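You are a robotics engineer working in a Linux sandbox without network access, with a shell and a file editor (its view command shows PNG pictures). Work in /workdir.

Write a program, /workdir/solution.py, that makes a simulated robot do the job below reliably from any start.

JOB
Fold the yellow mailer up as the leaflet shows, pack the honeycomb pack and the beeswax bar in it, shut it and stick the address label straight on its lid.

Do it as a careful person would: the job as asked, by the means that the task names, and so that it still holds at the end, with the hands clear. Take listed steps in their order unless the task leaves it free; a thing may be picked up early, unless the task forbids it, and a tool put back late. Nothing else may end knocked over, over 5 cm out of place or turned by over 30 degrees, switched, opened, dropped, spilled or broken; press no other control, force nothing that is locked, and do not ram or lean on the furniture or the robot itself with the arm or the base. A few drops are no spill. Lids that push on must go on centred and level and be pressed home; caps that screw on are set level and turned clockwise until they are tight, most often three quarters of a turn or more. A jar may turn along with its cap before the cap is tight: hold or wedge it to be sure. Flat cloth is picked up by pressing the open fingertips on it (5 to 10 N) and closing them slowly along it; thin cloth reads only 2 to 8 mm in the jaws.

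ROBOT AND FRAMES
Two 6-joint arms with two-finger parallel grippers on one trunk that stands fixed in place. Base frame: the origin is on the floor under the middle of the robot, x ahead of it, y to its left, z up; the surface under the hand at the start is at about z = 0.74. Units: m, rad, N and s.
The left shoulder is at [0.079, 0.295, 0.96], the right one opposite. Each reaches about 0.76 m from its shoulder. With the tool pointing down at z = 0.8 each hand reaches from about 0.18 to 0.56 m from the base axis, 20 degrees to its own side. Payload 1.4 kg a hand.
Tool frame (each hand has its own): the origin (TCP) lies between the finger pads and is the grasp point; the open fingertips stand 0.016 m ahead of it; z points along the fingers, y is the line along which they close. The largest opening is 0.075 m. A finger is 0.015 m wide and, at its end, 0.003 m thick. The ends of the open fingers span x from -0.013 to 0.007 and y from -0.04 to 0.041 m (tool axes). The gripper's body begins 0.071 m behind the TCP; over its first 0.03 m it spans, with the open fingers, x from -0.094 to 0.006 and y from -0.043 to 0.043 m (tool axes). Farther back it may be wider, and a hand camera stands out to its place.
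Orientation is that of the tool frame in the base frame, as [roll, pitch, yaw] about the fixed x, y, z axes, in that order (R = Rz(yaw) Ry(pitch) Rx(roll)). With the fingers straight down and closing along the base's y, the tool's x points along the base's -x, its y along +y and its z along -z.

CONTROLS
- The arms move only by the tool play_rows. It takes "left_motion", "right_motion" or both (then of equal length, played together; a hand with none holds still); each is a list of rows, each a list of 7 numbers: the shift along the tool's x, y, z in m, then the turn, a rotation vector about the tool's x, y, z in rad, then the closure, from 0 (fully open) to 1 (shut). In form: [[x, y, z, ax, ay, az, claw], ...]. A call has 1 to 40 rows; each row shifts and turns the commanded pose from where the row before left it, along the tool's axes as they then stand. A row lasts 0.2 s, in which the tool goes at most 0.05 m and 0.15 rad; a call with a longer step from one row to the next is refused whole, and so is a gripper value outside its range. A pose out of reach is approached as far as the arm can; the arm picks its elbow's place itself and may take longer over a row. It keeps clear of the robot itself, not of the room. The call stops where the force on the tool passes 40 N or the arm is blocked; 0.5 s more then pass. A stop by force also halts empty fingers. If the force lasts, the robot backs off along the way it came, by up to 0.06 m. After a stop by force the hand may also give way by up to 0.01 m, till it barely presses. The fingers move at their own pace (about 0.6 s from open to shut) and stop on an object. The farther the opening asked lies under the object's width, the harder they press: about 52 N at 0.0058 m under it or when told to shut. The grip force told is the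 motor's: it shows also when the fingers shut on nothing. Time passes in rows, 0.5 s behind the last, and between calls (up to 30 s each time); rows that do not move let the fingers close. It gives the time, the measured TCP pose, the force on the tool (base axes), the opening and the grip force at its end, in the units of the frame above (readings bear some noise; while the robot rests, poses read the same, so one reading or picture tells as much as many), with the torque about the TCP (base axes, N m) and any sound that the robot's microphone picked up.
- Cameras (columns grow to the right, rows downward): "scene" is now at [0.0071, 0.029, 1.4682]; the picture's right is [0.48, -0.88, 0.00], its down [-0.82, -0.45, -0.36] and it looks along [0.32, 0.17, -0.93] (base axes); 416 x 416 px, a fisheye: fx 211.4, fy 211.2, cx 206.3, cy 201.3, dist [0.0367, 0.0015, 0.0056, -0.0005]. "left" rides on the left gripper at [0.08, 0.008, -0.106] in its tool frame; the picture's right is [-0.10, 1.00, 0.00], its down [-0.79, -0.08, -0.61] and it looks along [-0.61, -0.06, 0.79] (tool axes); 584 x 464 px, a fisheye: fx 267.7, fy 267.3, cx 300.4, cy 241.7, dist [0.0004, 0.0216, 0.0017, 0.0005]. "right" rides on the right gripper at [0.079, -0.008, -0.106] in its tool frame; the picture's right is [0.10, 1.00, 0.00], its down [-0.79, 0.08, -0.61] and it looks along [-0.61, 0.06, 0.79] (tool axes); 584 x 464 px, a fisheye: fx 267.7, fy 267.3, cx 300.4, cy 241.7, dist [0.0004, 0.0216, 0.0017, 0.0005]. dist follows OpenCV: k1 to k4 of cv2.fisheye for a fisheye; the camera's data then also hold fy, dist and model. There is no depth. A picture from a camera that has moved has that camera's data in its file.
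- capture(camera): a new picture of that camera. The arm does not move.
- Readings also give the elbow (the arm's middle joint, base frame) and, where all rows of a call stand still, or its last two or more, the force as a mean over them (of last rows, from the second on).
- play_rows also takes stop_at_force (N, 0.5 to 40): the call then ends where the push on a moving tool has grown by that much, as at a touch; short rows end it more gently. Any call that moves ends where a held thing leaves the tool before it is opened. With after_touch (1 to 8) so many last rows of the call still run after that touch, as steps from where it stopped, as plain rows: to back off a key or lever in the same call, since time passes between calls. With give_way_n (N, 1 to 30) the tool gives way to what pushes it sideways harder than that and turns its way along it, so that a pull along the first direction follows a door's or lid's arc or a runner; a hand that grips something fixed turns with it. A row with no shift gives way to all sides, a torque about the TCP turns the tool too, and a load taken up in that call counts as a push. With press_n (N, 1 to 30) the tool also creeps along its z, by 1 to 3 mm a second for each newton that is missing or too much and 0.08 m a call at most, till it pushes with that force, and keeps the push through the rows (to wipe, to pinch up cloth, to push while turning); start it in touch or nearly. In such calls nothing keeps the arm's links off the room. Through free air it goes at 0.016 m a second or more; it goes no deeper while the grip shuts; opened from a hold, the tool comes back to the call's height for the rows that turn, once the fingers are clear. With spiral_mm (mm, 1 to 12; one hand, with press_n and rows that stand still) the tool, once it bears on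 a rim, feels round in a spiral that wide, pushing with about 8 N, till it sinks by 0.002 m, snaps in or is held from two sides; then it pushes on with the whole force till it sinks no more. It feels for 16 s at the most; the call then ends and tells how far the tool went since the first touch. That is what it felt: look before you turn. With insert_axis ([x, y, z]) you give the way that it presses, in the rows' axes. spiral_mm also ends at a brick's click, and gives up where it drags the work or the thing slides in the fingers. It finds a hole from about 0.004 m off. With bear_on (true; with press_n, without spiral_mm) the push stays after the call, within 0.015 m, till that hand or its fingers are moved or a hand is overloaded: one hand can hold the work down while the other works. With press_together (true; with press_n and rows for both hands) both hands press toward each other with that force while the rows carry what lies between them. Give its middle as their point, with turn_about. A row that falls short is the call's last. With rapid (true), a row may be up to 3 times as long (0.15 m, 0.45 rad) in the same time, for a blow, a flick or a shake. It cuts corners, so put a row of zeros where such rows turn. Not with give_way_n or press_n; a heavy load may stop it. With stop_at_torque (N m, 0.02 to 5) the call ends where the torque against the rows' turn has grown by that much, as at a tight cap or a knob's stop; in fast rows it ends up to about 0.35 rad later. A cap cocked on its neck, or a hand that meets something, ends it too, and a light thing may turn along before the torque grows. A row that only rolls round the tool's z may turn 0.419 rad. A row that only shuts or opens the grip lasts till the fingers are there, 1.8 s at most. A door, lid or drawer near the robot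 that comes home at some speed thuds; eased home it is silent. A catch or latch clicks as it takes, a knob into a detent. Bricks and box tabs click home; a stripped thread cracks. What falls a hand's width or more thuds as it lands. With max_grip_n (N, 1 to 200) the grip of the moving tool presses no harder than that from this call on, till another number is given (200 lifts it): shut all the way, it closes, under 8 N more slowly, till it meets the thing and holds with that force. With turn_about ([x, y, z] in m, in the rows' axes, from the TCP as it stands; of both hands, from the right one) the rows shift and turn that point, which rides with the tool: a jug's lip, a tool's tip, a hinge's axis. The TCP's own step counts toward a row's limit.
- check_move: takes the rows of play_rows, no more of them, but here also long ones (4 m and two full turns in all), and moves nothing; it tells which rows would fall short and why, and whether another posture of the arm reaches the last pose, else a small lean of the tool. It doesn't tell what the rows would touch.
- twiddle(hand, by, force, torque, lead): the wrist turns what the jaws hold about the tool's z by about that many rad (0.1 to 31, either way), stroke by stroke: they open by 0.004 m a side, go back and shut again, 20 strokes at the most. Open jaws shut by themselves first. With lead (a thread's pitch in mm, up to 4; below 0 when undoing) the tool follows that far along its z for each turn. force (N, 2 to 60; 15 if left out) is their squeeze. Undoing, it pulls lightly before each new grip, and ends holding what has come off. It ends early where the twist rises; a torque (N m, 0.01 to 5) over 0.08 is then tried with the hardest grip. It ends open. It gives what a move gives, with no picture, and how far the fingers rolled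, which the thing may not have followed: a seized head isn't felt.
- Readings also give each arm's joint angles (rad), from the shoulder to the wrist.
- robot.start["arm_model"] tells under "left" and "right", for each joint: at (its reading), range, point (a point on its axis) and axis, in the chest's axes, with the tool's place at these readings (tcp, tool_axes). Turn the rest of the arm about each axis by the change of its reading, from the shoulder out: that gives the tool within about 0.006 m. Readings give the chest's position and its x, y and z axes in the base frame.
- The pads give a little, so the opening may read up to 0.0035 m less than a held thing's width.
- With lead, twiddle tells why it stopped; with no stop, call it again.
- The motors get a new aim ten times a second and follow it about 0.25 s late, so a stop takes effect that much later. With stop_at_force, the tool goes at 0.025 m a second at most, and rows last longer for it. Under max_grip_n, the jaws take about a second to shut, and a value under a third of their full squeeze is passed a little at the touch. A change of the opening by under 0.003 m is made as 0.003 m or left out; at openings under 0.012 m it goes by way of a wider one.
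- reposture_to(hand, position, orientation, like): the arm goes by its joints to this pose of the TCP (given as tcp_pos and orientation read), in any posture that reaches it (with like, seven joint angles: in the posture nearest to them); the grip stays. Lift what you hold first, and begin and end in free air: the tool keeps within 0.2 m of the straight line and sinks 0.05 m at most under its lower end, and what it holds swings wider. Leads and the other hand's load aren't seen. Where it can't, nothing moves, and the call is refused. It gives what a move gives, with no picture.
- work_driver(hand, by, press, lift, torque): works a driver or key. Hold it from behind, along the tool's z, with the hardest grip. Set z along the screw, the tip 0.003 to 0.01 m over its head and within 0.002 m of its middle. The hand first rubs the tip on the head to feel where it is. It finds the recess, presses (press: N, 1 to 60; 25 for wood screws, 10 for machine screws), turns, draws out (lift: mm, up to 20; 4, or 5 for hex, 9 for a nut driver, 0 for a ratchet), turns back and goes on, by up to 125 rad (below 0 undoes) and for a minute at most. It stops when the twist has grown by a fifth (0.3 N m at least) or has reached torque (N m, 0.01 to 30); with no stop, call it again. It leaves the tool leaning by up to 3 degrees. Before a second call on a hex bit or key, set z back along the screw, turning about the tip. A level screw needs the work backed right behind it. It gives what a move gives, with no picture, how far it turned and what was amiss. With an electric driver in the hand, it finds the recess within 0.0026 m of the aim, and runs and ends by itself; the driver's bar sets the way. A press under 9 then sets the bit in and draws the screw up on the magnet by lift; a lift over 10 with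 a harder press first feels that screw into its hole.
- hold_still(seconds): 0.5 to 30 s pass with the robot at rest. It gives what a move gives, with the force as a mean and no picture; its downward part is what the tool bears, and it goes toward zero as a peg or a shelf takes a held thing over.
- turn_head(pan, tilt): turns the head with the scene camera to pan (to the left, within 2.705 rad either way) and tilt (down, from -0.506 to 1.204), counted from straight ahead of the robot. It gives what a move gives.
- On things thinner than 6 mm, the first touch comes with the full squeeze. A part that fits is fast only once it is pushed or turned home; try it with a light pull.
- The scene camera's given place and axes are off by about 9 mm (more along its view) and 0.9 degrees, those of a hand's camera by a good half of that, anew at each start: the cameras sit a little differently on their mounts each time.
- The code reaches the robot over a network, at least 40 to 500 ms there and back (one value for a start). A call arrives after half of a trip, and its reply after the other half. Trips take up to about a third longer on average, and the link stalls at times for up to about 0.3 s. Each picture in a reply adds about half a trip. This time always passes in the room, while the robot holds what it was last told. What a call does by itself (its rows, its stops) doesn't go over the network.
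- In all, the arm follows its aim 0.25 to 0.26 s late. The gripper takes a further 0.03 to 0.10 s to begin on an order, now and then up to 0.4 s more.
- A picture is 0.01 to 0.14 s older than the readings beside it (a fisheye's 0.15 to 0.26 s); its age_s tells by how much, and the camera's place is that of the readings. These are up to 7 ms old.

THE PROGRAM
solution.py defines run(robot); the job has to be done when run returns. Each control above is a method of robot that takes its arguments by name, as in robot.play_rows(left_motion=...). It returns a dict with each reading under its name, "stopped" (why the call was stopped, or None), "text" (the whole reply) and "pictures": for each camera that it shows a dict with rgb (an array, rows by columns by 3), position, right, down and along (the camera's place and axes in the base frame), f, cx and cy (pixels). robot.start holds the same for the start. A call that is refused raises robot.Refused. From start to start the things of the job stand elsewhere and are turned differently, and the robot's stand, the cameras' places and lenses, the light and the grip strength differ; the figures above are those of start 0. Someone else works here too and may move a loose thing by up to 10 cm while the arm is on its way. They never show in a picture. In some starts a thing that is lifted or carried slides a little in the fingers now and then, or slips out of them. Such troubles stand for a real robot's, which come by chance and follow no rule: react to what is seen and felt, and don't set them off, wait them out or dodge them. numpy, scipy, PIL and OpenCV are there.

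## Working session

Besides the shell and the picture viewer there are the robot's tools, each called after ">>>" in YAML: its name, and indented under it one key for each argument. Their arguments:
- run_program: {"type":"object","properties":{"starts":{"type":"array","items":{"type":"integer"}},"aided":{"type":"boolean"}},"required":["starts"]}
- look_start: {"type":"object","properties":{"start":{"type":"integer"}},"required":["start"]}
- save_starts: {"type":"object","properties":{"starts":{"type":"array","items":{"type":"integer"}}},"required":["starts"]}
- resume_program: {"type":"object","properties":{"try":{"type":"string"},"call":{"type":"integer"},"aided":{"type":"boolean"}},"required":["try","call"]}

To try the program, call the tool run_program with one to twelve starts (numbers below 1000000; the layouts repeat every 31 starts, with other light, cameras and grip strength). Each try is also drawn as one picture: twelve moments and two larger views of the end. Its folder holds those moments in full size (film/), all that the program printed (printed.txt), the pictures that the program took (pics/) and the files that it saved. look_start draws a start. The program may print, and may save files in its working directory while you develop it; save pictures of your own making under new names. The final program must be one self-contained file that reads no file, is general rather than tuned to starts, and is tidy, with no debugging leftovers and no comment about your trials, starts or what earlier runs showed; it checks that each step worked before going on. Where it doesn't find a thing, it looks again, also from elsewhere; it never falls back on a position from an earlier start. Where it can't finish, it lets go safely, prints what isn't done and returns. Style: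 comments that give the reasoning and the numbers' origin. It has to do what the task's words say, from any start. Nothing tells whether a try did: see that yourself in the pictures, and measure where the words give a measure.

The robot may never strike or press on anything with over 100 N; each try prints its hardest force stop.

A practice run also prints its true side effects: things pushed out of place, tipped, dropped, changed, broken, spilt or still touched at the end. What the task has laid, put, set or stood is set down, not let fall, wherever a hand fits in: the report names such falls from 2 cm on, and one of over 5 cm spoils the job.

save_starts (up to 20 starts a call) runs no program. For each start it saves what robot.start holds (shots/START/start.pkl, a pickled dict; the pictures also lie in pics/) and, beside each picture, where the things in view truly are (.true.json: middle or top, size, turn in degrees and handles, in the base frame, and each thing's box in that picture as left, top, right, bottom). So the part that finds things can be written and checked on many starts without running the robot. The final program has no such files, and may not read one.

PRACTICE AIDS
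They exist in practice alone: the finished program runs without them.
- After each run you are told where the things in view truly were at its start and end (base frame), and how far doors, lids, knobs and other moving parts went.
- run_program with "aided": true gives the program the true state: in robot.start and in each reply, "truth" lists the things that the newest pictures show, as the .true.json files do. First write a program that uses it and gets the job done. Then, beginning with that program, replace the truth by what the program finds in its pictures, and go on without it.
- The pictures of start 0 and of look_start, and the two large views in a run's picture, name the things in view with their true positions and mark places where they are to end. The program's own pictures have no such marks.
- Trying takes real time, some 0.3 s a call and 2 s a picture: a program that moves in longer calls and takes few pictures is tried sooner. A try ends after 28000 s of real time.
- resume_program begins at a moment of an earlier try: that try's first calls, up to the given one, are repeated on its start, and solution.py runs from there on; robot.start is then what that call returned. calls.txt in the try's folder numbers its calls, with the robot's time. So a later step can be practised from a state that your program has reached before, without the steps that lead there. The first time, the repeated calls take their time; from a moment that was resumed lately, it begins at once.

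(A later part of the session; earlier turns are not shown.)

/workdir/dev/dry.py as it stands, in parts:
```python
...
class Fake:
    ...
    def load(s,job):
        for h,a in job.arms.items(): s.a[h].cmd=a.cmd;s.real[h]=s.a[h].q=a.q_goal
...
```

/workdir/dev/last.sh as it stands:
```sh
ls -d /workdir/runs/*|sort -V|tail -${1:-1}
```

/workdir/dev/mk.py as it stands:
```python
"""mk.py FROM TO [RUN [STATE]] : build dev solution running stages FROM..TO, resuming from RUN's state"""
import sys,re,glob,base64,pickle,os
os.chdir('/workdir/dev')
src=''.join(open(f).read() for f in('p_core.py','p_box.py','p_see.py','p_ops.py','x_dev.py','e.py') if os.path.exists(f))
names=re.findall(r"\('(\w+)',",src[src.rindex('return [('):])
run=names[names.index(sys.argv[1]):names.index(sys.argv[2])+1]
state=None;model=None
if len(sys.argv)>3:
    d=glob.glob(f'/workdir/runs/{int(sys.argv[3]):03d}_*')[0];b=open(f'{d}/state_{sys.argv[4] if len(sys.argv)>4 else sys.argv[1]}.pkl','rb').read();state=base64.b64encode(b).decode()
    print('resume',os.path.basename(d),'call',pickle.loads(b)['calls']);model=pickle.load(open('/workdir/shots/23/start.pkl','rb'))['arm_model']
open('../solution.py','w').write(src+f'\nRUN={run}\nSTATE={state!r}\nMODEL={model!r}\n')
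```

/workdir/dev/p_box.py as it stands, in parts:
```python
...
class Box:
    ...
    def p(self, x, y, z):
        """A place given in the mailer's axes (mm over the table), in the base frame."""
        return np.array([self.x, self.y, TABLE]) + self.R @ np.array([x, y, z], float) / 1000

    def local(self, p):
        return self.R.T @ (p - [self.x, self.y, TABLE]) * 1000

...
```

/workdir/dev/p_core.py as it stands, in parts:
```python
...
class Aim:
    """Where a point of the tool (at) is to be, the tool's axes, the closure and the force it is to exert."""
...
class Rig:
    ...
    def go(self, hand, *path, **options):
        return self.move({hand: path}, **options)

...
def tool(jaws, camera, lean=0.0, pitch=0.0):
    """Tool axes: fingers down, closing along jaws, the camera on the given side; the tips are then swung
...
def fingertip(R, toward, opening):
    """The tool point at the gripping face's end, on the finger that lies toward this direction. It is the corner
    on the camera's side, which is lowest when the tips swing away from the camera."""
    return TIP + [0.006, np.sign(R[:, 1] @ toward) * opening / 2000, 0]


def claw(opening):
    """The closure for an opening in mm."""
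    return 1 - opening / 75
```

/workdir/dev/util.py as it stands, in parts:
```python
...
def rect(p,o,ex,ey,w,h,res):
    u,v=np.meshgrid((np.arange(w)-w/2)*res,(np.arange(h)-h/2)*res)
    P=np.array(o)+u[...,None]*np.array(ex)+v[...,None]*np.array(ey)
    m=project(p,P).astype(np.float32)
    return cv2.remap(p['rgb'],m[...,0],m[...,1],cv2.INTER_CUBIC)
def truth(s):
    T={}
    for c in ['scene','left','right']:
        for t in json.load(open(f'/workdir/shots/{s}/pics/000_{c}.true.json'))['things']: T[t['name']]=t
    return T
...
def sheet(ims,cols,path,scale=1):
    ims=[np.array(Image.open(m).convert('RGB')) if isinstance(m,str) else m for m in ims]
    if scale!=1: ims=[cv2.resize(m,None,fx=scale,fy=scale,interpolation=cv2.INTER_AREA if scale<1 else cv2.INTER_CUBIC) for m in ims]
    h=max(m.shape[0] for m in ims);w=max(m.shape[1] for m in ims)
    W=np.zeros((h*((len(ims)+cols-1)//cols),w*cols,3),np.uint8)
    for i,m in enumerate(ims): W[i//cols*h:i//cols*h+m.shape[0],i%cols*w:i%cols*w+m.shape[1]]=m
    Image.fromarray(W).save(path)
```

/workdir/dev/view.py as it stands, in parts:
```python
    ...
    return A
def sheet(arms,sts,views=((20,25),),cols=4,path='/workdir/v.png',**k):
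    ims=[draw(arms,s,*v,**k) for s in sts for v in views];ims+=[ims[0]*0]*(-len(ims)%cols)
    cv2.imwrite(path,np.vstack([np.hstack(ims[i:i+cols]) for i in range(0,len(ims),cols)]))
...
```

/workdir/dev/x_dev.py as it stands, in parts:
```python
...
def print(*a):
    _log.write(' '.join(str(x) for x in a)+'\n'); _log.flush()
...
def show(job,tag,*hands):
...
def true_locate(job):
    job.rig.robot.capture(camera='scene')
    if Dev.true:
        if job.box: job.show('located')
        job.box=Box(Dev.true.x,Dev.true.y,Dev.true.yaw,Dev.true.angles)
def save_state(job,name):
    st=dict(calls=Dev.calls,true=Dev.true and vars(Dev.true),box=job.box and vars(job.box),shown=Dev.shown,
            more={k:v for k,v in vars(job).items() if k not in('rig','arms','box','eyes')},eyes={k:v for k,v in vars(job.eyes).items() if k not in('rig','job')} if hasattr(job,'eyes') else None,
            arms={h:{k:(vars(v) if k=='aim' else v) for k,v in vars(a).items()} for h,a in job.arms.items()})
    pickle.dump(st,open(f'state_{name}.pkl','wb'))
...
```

>>> run_program:
  starts: [23]
  aided: true

```text
start 23: the program ran to its end; ended at 77 s after 44 calls; force stops 0; side effects: hp mailer is still touched; picture: runs/027_start23/film.png
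truly, at the start (base frame, m): yellow mailer middle [0.359, -0.012, 0.741], turned -89.0 degrees; honeycomb pack middle [0.346, 0.441, 0.753], turned -119.0 degrees; yellow mailer inside top [0.363, -0.011, 0.743], turned -89.0 degrees; beeswax bar middle [0.333, 0.31, 0.75], turned 158.0 degrees; address label middle [0.385, -0.329, 0.815], turned -125.0 degrees; yellow mailer right outer wall middle [0.36, -0.139, 0.741], turned to -0.0 degrees (shut 90.0, open 0.0); yellow mailer right front ear middle [0.274, -0.133, 0.741], turned to -0.0 degrees (shut 90.0, open 0.0); yellow mailer right wall top middle [0.361, -0.171, 0.741], turned to 0.0 degrees (shut 90.0, open 0.0); yellow mailer front wall middle [0.271, -0.012, 0.741], turned to 0.0 degrees (shut 90.0, open 0.0); yellow mailer right inner wall middle [0.361, -0.203, 0.741], turned to 0.0 degrees (shut 90.0, open 0.0); yellow mailer right back ear middle [0.447, -0.132, 0.741], turned to 0.0 degrees (shut 90.0, open 0.0); yellow mailer back wall middle [0.447, -0.011, 0.741], turned to -0.0 degrees (shut 90.0, open 0.0); yellow mailer left inner wall middle [0.357, 0.18, 0.741], turned to 0.0 degrees (shut 90.0, open 0.0); yellow mailer left front ear middle [0.271, 0.109, 0.741], turned to -0.0 degrees (shut 90.0, open 0.0); yellow mailer left outer wall middle [0.358, 0.116, 0.741], turned to -0.0 degrees (shut 90.0, open 0.0); yellow mailer right lid wing middle [0.536, -0.118, 0.741], turned to 0.0 degrees (shut 90.0, open 0.0)
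truly, at the end (base frame, m): yellow mailer middle [0.37, -0.012, 0.741], turned -92.0 degrees; honeycomb pack middle [0.346, 0.441, 0.753], turned -119.0 degrees; yellow mailer inside top [0.374, -0.012, 0.743], turned -92.0 degrees; beeswax bar middle [0.333, 0.31, 0.75], turned 158.0 degrees; address label middle [0.385, -0.329, 0.815], turned -125.0 degrees; yellow mailer back wall middle [0.458, -0.014, 0.742], turned to 0.2 degrees (shut 90.0, open 0.0); yellow mailer front wall middle [0.282, -0.009, 0.743], turned to 2.2 degrees (shut 90.0, open 0.0); yellow mailer left front ear middle [0.286, 0.112, 0.743], turned to 0.1 degrees (shut 90.0, open 0.0); yellow mailer right back ear middle [0.453, -0.135, 0.742], turned to 0.0 degrees (shut 90.0, open 0.0); yellow mailer right outer wall middle [0.366, -0.139, 0.742], turned to 0.9 degrees (shut 90.0, open 0.0); yellow mailer lid middle [0.544, -0.017, 0.742], turned to -0.2 degrees (shut 90.0, open 0.0); yellow mailer left back ear middle [0.46, 0.107, 0.742], turned to 0.3 degrees (shut 90.0, open 0.0); yellow mailer left outer wall middle [0.373, 0.116, 0.742], turned to 0.2 degrees (shut 90.0, open 0.0); yellow mailer right front ear middle [0.28, -0.13, 0.743], turned to 0.0 degrees (shut 90.0, open 0.0); yellow mailer right wall top middle [0.365, -0.172, 0.742], turned to -0.0 degrees (shut 90.0, open 0.0); yellow mailer right lid wing middle [0.542, -0.125, 0.742], turned to -0.0 degrees (shut 90.0, open 0.0)
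truly, parts that move: yellow mailer right outer wall turns from 90 (shut) to 0 (open) degrees: -0 at the start, -0 to 0.9 on the way, 0.9 at the end; yellow mailer right front ear turns from 90 (shut) to 0 (open) degrees: -0 at the start, -0 to -0 on the way, 0 at the end; yellow mailer right wall top turns from 90 (shut) to 0 (open) degrees: 0 at the start, 0 to 0 on the way, -0 at the end; yellow mailer front wall turns from 90 (shut) to 0 (open) degrees: 0 at the start, 0 to 14.4 on the way, 2.2 at the end; yellow mailer right inner wall turns from 90 (shut) to 0 (open) degrees: 0 at the start, 0 to 0 on the way, -0 at the end; yellow mailer right back ear turns from 90 (shut) to 0 (open) degrees: 0 at the start, 0 to 0 on the way, 0 at the end; yellow mailer back wall turns from 90 (shut) to 0 (open) degrees: -0 at the start, -0 to 0.3 on the way, 0.2 at the end; yellow mailer left inner wall turns from 90 (shut) to 0 (open) degrees: 0 at the start, 0 to 0 on the way, -0 at the end
```

```bash
cd /workdir/dev; cut -c1-170 $(./last.sh)/log.txt | head -60
```

```text
== init 0.0 0 0
== probe 5.1 4 3
3 located
hold 1.01 [-0.  40.   2.6] [-0.3 -0.  -1. ] [-0.2  1.   0. ]
5 hold r:[ 2.8 39.4 -2.8] lag[ 2.8 -0.6 -5.4] F[ 0.2 -0.5 25.8] w0.0 g39
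7 touch l:[ -30.  -122.    -0.6] lag[-0.  -1.5  1.4] F[-1.1 -0.4  1.7]
8 push5 l:[ -30.2 -115.4   -0.3] lag[-0.2  0.1  0.7] F[-3.1 -9.   1.4] w45.5 g3
9 a6 l:[ -29.9 -115.6    4.7] lag[ 0.1 -0.3 -0.6] F[ 2.8 -3.4 -3.5] w45.5 g2 front=4
10 a12 l:[-25.7 -98.5  13.2] lag[ 4.3 16.1  2. ] F[-0.7 -1.  -1.3] front=0
11 let l:[ -29.8 -115.9   30.5] lag[ 0.2  0.4 -1.9] F[ 1.7  1.4 -2.1]
11 located
13 touch l:[ -30.5 -119.9    0.1] lag[-0.5  0.6  2.1] F[-0.4  0.1  1.6]
14 push7 l:[ -31.1 -114.4    0.7] lag[-1.1  1.1  1.2] F[-1.3 -9.1 -0.3] w45.8 g4
15 a6 l:[ -30.8 -114.1    5.7] lag[-0.8  1.2 -0.3] F[ 2.6 -5.9 -4.1] w45.8 g4 front=5
16 a12 l:[ -30.7 -113.3   10.9] lag[-0.7  1.3 -0.9] F[-0.6 -7.4 -4.5] w45.8 g3 front=10
17 a18 l:[-24.1 -88.6  18.7] lag[ 5.9 24.5  1.1] F[ 1.7  0.3 -2.3] front=-0
18 let l:[ -30.1 -115.7   32.5] lag[-0.1  0.7 -0.5] F[ 2.   2.9 -0.6]
18 located
20 touch l:[ -29.3 -120.6   -0.7] lag[ 0.7 -0.1  1.3] F[-0.8 -0.1  3.1]
21 push10 l:[ -30.6 -111.7    0.1] lag[-0.6  3.8  1.2] F[ -4.3 -13.2   0.2] w46.0 g5 M(0,2,-0)
22 a6 l:[ -30.9 -111.1    3.8] lag[-0.9  4.3 -1.5] F[-1.2 -9.7 -3. ] w46.0 g5 M(-0,2,-0) front=3
23 a12 l:[ -30.9 -110.4   10.6] lag[-0.9  4.1 -0.5] F[-1.5 -8.5 -4.2] w46.0 g5 M(-0,2,-1) front=10
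24 a18 l:[ -30.9 -109.4   16.1] lag[-0.9  3.7 -0.8] F[-2.6 -9.1 -4.4] w46.0 g5 M(-0,2,-1) front=14
25 a24 l:[-17.9 -74.8  23.7] lag[12.1 36.4  1.2] F[ 1.1  0.2 -2.8] M(-0,3,-1) front=0
26 let l:[ -30.5 -115.    32.1] lag[-0.5  1.4 -0.2] F[ 1.4  0.8 -2. ] M(-0,3,-1)
26 located M(-0,3,-1)
stopped: None ['right hand out of reach, approached as far as the arm can: row 17 (row 17: the arm would meet the other arm; short by 0.004 m and 0.017 rad)']
hold 1.07 [-0.  40.   2.6] [-0.3 -0.  -1. ] [-0.2  1.   0. ]
30 hold r:[ 3.  41.4 -2.3] lag[ 3.   1.4 -4.9] F[ 0.  -0.9 25.5] w0.0 g39
32 touch l:[ -30.1 -119.8   -0.2] lag[-0.1  0.7  1.8] F[-0.2 -0.   0.9]
33 push13 l:[ -31.7 -106.7    0.7] lag[-1.7  8.8  1.5] F[ -2.6 -12.4  -1.1] w46.2 g6 M(0,6,-1)
34 a6 l:[ -31.6 -106.4    4.9] lag[-1.6  8.9 -0.7] F[ -1.5 -11.8  -3.2] w46.2 g5 M(0,6,-1) front=4
35 a12 l:[ -31.9 -105.7   11.4] lag[-1.9  8.9 -0.2] F[ 0.2 -9.5 -3.4] w46.2 g6 M(0,6,-1) front=10
36 a18 l:[ -32.  -104.6   16. ] lag[-2.   8.6 -1.3] F[ -0.3 -10.5  -4.1] w46.2 g5 M(0,6,-1) front=14
37 a24 l:[-17.  -65.1  24.7] lag[13.  46.   1.8] F[-1.4 -0.3 -2.3] M(0,7,-1) front=2
38 let l:[ -30.6 -114.5   31.7] lag[-0.6  1.9 -1. ] F[ 2.1  2.4 -1.3] M(0,7,-1)
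38 located M(0,7,-1)
```

```bash
cd /workdir/dev
cat > e.py <<'EOF'
def stages(job):
    def probe():
        true_locate(job); self=job; side='right'; box, s = self.box, 1
        def aim(x, z, lean, opening):
            R = box.R @ tool(-s * X, -Y, lean, 30)
            return Aim(box.p(s * x, -14, z), R, claw(opening), fingertip(R, box.R @ (-s * X), opening))
        def dump(tag):
            self.show(tag,side)
            for t in self.rig.reply.get('truth',[]):
                if any(k in t['name'] for k in('right inner','right wall top','right outer','right back ear')) and 'now' in t: print('   ',t['name'][20:],t['now'],box.local(np.array(t['pivot'])),box.local(np.array(t['centre'])),t.get('size'))
        path = [(227, 9, 35, 0), (213, 7, 35, 0), (206, 22, 35, 0), (194, 35, 35, 0), (178, 47, 35, 0), (150, 68, 38, 0), (120, 82, 40, 15), (98, 84, 40, 35),
                (78, 78, 40, 50), (64, 62, 40, 52), (60, 48, 30, 46), (60, 34, 15, 41), (64, 24, 0, 36), (77, 24, 0, 23)]
        self.rig.go(side, aim(227, 110, 35, 0), aim(227, 20, 35, 0))
        self.rig.go(side,*[aim(*at) for at in path],step=0.008); dump('pre')
        save_state(job,'pre')
        self.rig.go(side,aim(85,24,0,15),step=0.008); dump('15')
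        self.rig.go(side,aim(94.5,24,0,0),step=0.008,rest=2); dump('shut')
        for z in (12,40,24):
            self.rig.go(side,aim(80,24,0,24),rest=1); self.show('open',side)
            self.rig.go(side,aim(80,z,0,24),step=0.008); self.show('moved',side)
            self.rig.go(side,aim(94.5,z,0,0),step=0.004,rest=3); dump(f'shut{z}')
    return [('probe',probe)]
EOF
python3 mk.py probe probe 26 rr && python3 dry.py 23; python3 - <<'EOF'
import json
for t in json.load(open('/workdir/shots/23/pics/000_scene.true.json'))['things']:
    if any(k in t['name'] for k in('right inner','right wall top','right outer','right back ear','inside')) or t['name']=='yellow mailer': print(t)
EOF
```

```text
resume 026_start23 call 97
probe : r.right inner 0@7, r.right back ear 1@30
time 26 calls 13
{'name': 'yellow mailer', 'centre': [0.359, -0.012, 0.741], 'size': [0.196, 0.118, 0.003], 'yaw': -89.0, 'tilt': 0, 'foot_top_z': [0.74, 0.743], 'box': [193, 172, 247, 206]}
{'name': 'yellow mailer inside', 'top': [0.363, -0.011, 0.743], 'size': [0.152, 0.091], 'yaw': -89.0}
{'name': 'yellow mailer right outer wall', 'centre': [0.36, -0.139, 0.741], 'moves': 'turns', 'axis': [-1.0, -0.01, 0.0], 'pivot': [0.36, -0.11, 0.741], 'now': -0.0, 'shut_open': [90.0, 0.0], 'box': [246, 177, 261, 207]}
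{'name': 'yellow mailer right wall top', 'centre': [0.361, -0.171, 0.741], 'moves': 'turns', 'axis': [-1.0, -0.01, 0.0], 'pivot': [0.361, -0.168, 0.741], 'now': 0.0, 'shut_open': [90.0, 0.0]}
{'name': 'yellow mailer right inner wall', 'centre': [0.361, -0.203, 0.741], 'handles': [[0.361, -0.224, 0.741]], 'moves': 'turns', 'axis': [-1.0, -0.01, 0.0], 'pivot': [0.361, -0.175, 0.741], 'now': 0.0, 'shut_open': [90.0, 0.0], 'box': [262, 182, 277, 207]}
{'name': 'yellow mailer right back ear', 'centre': [0.447, -0.132, 0.741], 'handles': [[0.443, -0.153, 0.741]], 'moves': 'turns', 'axis': [-1.0, -0.01, 0.0], 'pivot': [0.449, -0.106, 0.741], 'now': 0.0, 'shut_open': [90.0, 0.0], 'box': [245, 166, 260, 178]}
```

>>> resume_program:
  try: "026_start23"
  call: 97
  aided: true

```text
start 23: the program crashed; ended at 241 s after 0 calls; force stops 0; side effects: hp mailer left back ear is still touched; picture: runs/028_start23/film.png
truly, at the start (base frame, m): yellow mailer middle [0.359, -0.012, 0.741], turned -89.0 degrees; honeycomb pack middle [0.346, 0.441, 0.753], turned -119.0 degrees; yellow mailer inside top [0.363, -0.011, 0.743], turned -89.0 degrees; beeswax bar middle [0.333, 0.31, 0.75], turned 158.0 degrees; address label middle [0.385, -0.329, 0.815], turned -125.0 degrees; yellow mailer right outer wall middle [0.36, -0.139, 0.741], turned to -0.0 degrees (shut 90.0, open 0.0); yellow mailer right front ear middle [0.274, -0.133, 0.741], turned to -0.0 degrees (shut 90.0, open 0.0); yellow mailer right wall top middle [0.361, -0.171, 0.741], turned to 0.0 degrees (shut 90.0, open 0.0); yellow mailer front wall middle [0.271, -0.012, 0.741], turned to 0.0 degrees (shut 90.0, open 0.0); yellow mailer right inner wall middle [0.361, -0.203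, 0.741], turned to 0.0 degrees (shut 90.0, open 0.0); yellow mailer right back ear middle [0.447, -0.132, 0.741], turned to 0.0 degrees (shut 90.0, open 0.0); yellow mailer back wall middle [0.447, -0.011, 0.741], turned to -0.0 degrees (shut 90.0, open 0.0); yellow mailer left inner wall middle [0.357, 0.18, 0.741], turned to 0.0 degrees (shut 90.0, open 0.0); yellow mailer left front ear middle [0.271, 0.109, 0.741], turned to -0.0 degrees (shut 90.0, open 0.0); yellow mailer left outer wall middle [0.358, 0.116, 0.741], turned to -0.0 degrees (shut 90.0, open 0.0); yellow mailer right lid wing middle [0.536, -0.118, 0.741], turned to 0.0 degrees (shut 90.0, open 0.0)
truly, at the end (base frame, m): yellow mailer middle [0.366, -0.009, 0.741], turned -93.0 degrees; honeycomb pack middle [0.346, 0.441, 0.753], turned -119.0 degrees; yellow mailer inside top [0.37, -0.009, 0.743], turned -93.0 degrees; beeswax bar middle [0.333, 0.31, 0.75], turned 158.0 degrees; address label middle [0.385, -0.329, 0.815], turned -125.0 degrees; yellow mailer left back ear middle [0.404, 0.084, 0.769], turned to 90.6 degrees (shut 90.0, open 0.0); yellow mailer left outer wall middle [0.373, 0.119, 0.742], turned to 0.2 degrees (shut 90.0, open 0.0); yellow mailer left wall top middle [0.374, 0.151, 0.743], turned to 13.5 degrees (shut 90.0, open 0.0); yellow mailer left lid wing middle [0.432, 0.097, 0.858], turned to 0.0 degrees (shut 90.0, open 0.0); yellow mailer left inner wall middle [0.376, 0.181, 0.751], turned to 1.8 degrees (shut 90.0, open 0.0); yellow mailer back wall middle [0.426, -0.012, 0.771], turned to 89.4 degrees (shut 90.0, open 0.0); yellow mailer left front ear middle [0.286, 0.116, 0.742], turned to 0.1 degrees (shut 90.0, open 0.0); yellow mailer lid middle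 [0.427, -0.012, 0.857], turned to 0.0 degrees (shut 90.0, open 0.0); yellow mailer front wall middle [0.279, -0.005, 0.742], turned to 0.0 degrees (shut 90.0, open 0.0); label feeder middle [0.421, -0.353, 0.777], turned -125.0 degrees; yellow mailer tuck flap middle [0.427, -0.012, 0.94], turned to 0.0 degrees (shut 90.0, open 0.0)
truly, parts that move: yellow mailer right outer wall turns from 90 (shut) to 0 (open) degrees: -0 at the start, -0 to 1.1 on the way, 0.1 at the end; yellow mailer right front ear turns from 90 (shut) to 0 (open) degrees: -0 at the start, -0 to -0 on the way, 0 at the end; yellow mailer right wall top turns from 90 (shut) to 0 (open) degrees: 0 at the start, 0 to 36.7 on the way, 12.7 at the end; yellow mailer front wall turns from 90 (shut) to 0 (open) degrees: 0 at the start, 0 to 0 on the way, 0 at the end; yellow mailer right inner wall turns from 90 (shut) to 0 (open) degrees: 0 at the start, 0 to 17.3 on the way, 2.1 at the end; yellow mailer right back ear turns from 90 (shut) to 0 (open) degrees: 0 at the start, 0 to 155.4 on the way, 89.6 at the end; yellow mailer back wall turns from 90 (shut) to 0 (open) degrees: -0 at the start, -0 to 89.4 on the way, 89.4 at the end; yellow mailer left inner wall turns from 90 (shut) to 0 (open) degrees: 0 at the start, 0 to 15.6 on the way, 1.8 at the end
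Traceback (most recent call last):
  File "solution.py", line 708, in run
    if getattr(robot.r,'dry',0): robot.r.load(job); Dev.true=None
                                 ~~~~~~~~~~~~^^^^^
TypeError: Robot.__getattr__.<locals>.call() takes 0 positional arguments but 1 was given
```

```bash
cd /workdir/dev; cut -c1-170 $(./last.sh)/log.txt | head -60; ls $(./last.sh)/pics | tail -8
```

```text
ls: cannot access '/workdir/runs/028_start23/pics': No such file or directory
```

```bash
cd /workdir/dev; sed -i "s/if getattr(robot.r,'dry',0):/if getattr(robot.r,'dry',0)==1:/" x_dev.py; python3 mk.py probe probe 26 rr
```

```text
resume 026_start23 call 97
```

>>> resume_program:
  try: "026_start23"
  call: 97
  aided: true

```text
start 23: the program ran to its end; ended at 268 s after 14 calls; force stops 0; side effects: hp mailer left back ear is still touched; hp mailer right side is still touched; hp mailer right inner is still touched; picture: runs/029_start23/film.png
truly, at the start (base frame, m): yellow mailer middle [0.359, -0.012, 0.741], turned -89.0 degrees; honeycomb pack middle [0.346, 0.441, 0.753], turned -119.0 degrees; yellow mailer inside top [0.363, -0.011, 0.743], turned -89.0 degrees; beeswax bar middle [0.333, 0.31, 0.75], turned 158.0 degrees; address label middle [0.385, -0.329, 0.815], turned -125.0 degrees; yellow mailer right outer wall middle [0.36, -0.139, 0.741], turned to -0.0 degrees (shut 90.0, open 0.0); yellow mailer right front ear middle [0.274, -0.133, 0.741], turned to -0.0 degrees (shut 90.0, open 0.0); yellow mailer right wall top middle [0.361, -0.171, 0.741], turned to 0.0 degrees (shut 90.0, open 0.0); yellow mailer front wall middle [0.271, -0.012, 0.741], turned to 0.0 degrees (shut 90.0, open 0.0); yellow mailer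 right inner wall middle [0.361, -0.203, 0.741], turned to 0.0 degrees (shut 90.0, open 0.0); yellow mailer right back ear middle [0.447, -0.132, 0.741], turned to 0.0 degrees (shut 90.0, open 0.0); yellow mailer back wall middle [0.447, -0.011, 0.741], turned to -0.0 degrees (shut 90.0, open 0.0); yellow mailer left inner wall middle [0.357, 0.18, 0.741], turned to 0.0 degrees (shut 90.0, open 0.0); yellow mailer left front ear middle [0.271, 0.109, 0.741], turned to -0.0 degrees (shut 90.0, open 0.0); yellow mailer left outer wall middle [0.358, 0.116, 0.741], turned to -0.0 degrees (shut 90.0, open 0.0); yellow mailer right lid wing middle [0.536, -0.118, 0.741], turned to 0.0 degrees (shut 90.0, open 0.0)
truly, at the end (base frame, m): yellow mailer middle [0.366, -0.008, 0.741], turned -93.0 degrees; yellow mailer inside top [0.37, -0.008, 0.743], turned -93.0 degrees; beeswax bar middle [0.333, 0.31, 0.75], turned 158.0 degrees; address label middle [0.382, -0.324, 0.815], turned -134.0 degrees; yellow mailer right inner wall middle [0.362, -0.099, 0.772], turned to 101.1 degrees (shut 90.0, open 0.0); yellow mailer right outer wall middle [0.362, -0.106, 0.771], turned to 89.7 degrees (shut 90.0, open 0.0); yellow mailer right wall top middle [0.362, -0.103, 0.8], turned to 79.3 degrees (shut 90.0, open 0.0); yellow mailer left back ear middle [0.404, 0.085, 0.77], turned to 90.9 degrees (shut 90.0, open 0.0); yellow mailer right back ear middle [0.395, -0.104, 0.77], turned to 89.5 degrees (shut 90.0, open 0.0); yellow mailer left outer wall middle [0.373, 0.12, 0.742], turned to 0.2 degrees (shut 90.0, open 0.0); yellow mailer left wall top middle [0.374, 0.152, 0.743], turned to 13.5 degrees (shut 90.0, open 0.0); yellow mailer right front ear middle [0.274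, -0.124, 0.742], turned to 0.1 degrees (shut 90.0, open 0.0); yellow mailer left lid wing middle [0.432, 0.098, 0.858], turned to 0.0 degrees (shut 90.0, open 0.0); yellow mailer left inner wall middle [0.376, 0.183, 0.751], turned to 1.8 degrees (shut 90.0, open 0.0); yellow mailer back wall middle [0.426, -0.01, 0.771], turned to 89.0 degrees (shut 90.0, open 0.0); yellow mailer left front ear middle [0.286, 0.118, 0.742], turned to 0.2 degrees (shut 90.0, open 0.0)
truly, parts that move: yellow mailer right outer wall turns from 90 (shut) to 0 (open) degrees: -0 at the start, -0 to 90.4 on the way, 89.7 at the end; yellow mailer right front ear turns from 90 (shut) to 0 (open) degrees: -0 at the start, -0 to 0.1 on the way, 0.1 at the end; yellow mailer right wall top turns from 90 (shut) to 0 (open) degrees: 0 at the start, 0 to 99.3 on the way, 79.3 at the end; yellow mailer front wall turns from 90 (shut) to 0 (open) degrees: 0 at the start, 0 to 0 on the way, 0 at the end; yellow mailer right inner wall turns from 90 (shut) to 0 (open) degrees: 0 at the start, 0 to 105.1 on the way, 101.1 at the end; yellow mailer right back ear turns from 90 (shut) to 0 (open) degrees: 0 at the start, 0 to 91.3 on the way, 89.5 at the end; yellow mailer back wall turns from 90 (shut) to 0 (open) degrees: -0 at the start, -0 to 89.7 on the way, 89 at the end; yellow mailer left inner wall turns from 90 (shut) to 0 (open) degrees: 0 at the start, 0 to 1.8 on the way, 1.8 at the end
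```

```bash
cd /workdir/dev; cut -c1-170 $(./last.sh)/log.txt | head -60; ls $(./last.sh)/pics | tail -8
```

```text
== probe 240.5 97 0
-1 located
1 pre r:[ 76.1 -10.   26.1] lag[-0.9  4.   2.1] F[-0.4 -0.2  3.5] w22.0 g5 M(-2,0,0) Ro=90 Rt=99 Ri=59
    inner wall 58.7 [89.2  0.  58. ] [79.1  0.6 32. ] None
    outer wall 90.3 [96.2  0.4  1. ] [96.2  0.4 31. ] None
    wall top 99.3 [96.2  0.4 59. ] [93.2  0.2 59. ] None
    back ear 89.8 [93.3 59.3 31. ] [93.6 33.3 29. ] None
2 15 r:[ 81.8 -10.2  26.6] lag[-3.2  3.8  2.6] F[-0.2  0.5  4.9] w17.6 g24 M(-2,0,0) Rbe=91 Rt=85 Ri=80
    inner wall 79.6 [90.2  0.1 60. ] [82.1  0.7 33. ] None
    outer wall 89.9 [96.2  0.4  1. ] [96.2  0.4 31. ] None
    wall top 84.8 [97.2  0.4 59. ] [93.2  0.2 60. ] None
    back ear 91.3 [93.3 59.3 31. ] [92.6 33.2 29. ] None
3 shut r:[ 90.3 -10.   26.6] lag[-4.2  4.   2.6] F[0.1 0.2 5. ] w15.2 g49 M(-2,0,0) Rt=76 Ri=92
    inner wall 91.7 [89.2  0.  61. ] [84.1  0.8 33. ] None
    outer wall 90.4 [96.2  0.4  1. ] [96.2  0.4 31. ] None
    wall top 76.5 [96.2  0.4 59. ] [92.2  0.2 60. ] None
    back ear 91.3 [93.3 59.3 31. ] [92.6 33.2 29. ] None
4 open r:[ 76.1 -10.5  27. ] lag[-3.9  3.5  3. ] F[ 1.1 -0.4  1.7] M(-2,0,0) Rbe=89 Ro=88 Rt=79 Ri=79
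5 moved r:[ 76.8 -11.2  15.1] lag[-3.2  2.8  3.1] F[-0.1 -1.3  3.2] M(-2,0,0) Rt=88 Ri=77
6 shut12 r:[ 94.3 -11.4  14.3] lag[-0.2  2.6  2.3] F[-1.8  0.9  5.6] w8.6 g50 M(-2,-0,0) Ro=90 Rt=75 Ri=105
    outer wall 89.8 [96.2  0.4  1. ] [96.2  0.4 31. ] None
    inner wall 105.1 [90.2  0.1 61. ] [90.2  0.1 33. ] None
    wall top 75.3 [96.2  0.4 59. ] [93.2  0.2 60. ] None
    back ear 89.5 [93.3 59.3 31. ] [92.6 33.2 30. ] None
7 open r:[ 82.8 -14.6  23.1] lag[ 2.8 -0.6 -0.9] F[-0.3 -0.  -2.3] M(-2,-0,0) Rt=78 Ri=102
8 moved r:[ 82.6 -14.6  38.9] lag[ 2.6 -0.6 -1.1] F[-0.5 -0.7 -1.9] M(-2,-0,0)
9 shut40 r:[ 94.7 -13.2  40.1] lag[0.2 0.8 0.1] F[-3.7  3.2  0.1] w8.8 g50 M(-2,0,0)
    wall top 78.6 [97.2  0.4 59. ] [93.2  0.2 60. ] None
    inner wall 101.8 [90.2  0.1 61. ] [90.2  0.1 32. ] None
    outer wall 89.7 [96.2  0.4  1. ] [97.2  0.4 31. ] None
    back ear 89.5 [93.3 59.3 31. ] [93.6 33.3 30. ] None
10 open r:[ 82.  -14.8  24.4] lag[ 2.  -0.8  0.4] F[ 3.3 -1.5  1.8] M(-2,-0,0)
11 moved r:[ 82.  -14.8  24.3] lag[ 2.  -0.8  0.3] F[ 1.7 -1.6  1.2] M(-2,-0,0)
12 shut24 r:[ 95.2 -14.   24.5] lag[ 0.7 -0.   0.5] F[-3.2  2.3  0.3] w8.6 g50 Rt=79
    inner wall 101.1 [90.2  0.1 61. ] [90.2  0.1 32. ] None
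    outer wall 89.7 [97.2  0.4  1. ] [97.2  0.4 31. ] None
    wall top 79.3 [97.2 -0.6 59. ] [94.2  0.3 60. ] None
    back ear 89.5 [93.3 59.3 31. ] [93.6 33.3 30. ] None
127_scene.json
127_scene.png
```

```bash
cd /workdir/dev; D=$(./last.sh); tail -5 $D/calls.txt | cut -c1-200; grep -il "click" $D/*.txt; python3 - <<'EOF'
from util import *
ims=[]
for s in range(31):
    T=truth(s);p=load(f'/workdir/shots/{s}/pics/000_scene.png')
    im=rect(p,[0.5,0.03,0.74],[0,-1,0],[-1,0,0],300,180,0.0045).copy()
    def px(x,y): return (int(150-(y-0.03)/0.0045),int(90-(x-0.5)/0.0045))
    for x in (0.2,0.4,0.6,0.8):
        for y in (-0.4,-0.2,0,0.2,0.4): cv2.circle(im,px(x,y),1,(255,0,0),-1)
    cv2.putText(im,str(s),(3,15),0,0.55,(255,0,0),2);ims.append(im)
sheet(ims,5,'/workdir/v.png')
EOF
```

```text
107 262.2 s play_rows
108 263.7 s play_rows
109 264.9 s play_rows
110 265.9 s play_rows
111 267.4 s play_rows
```

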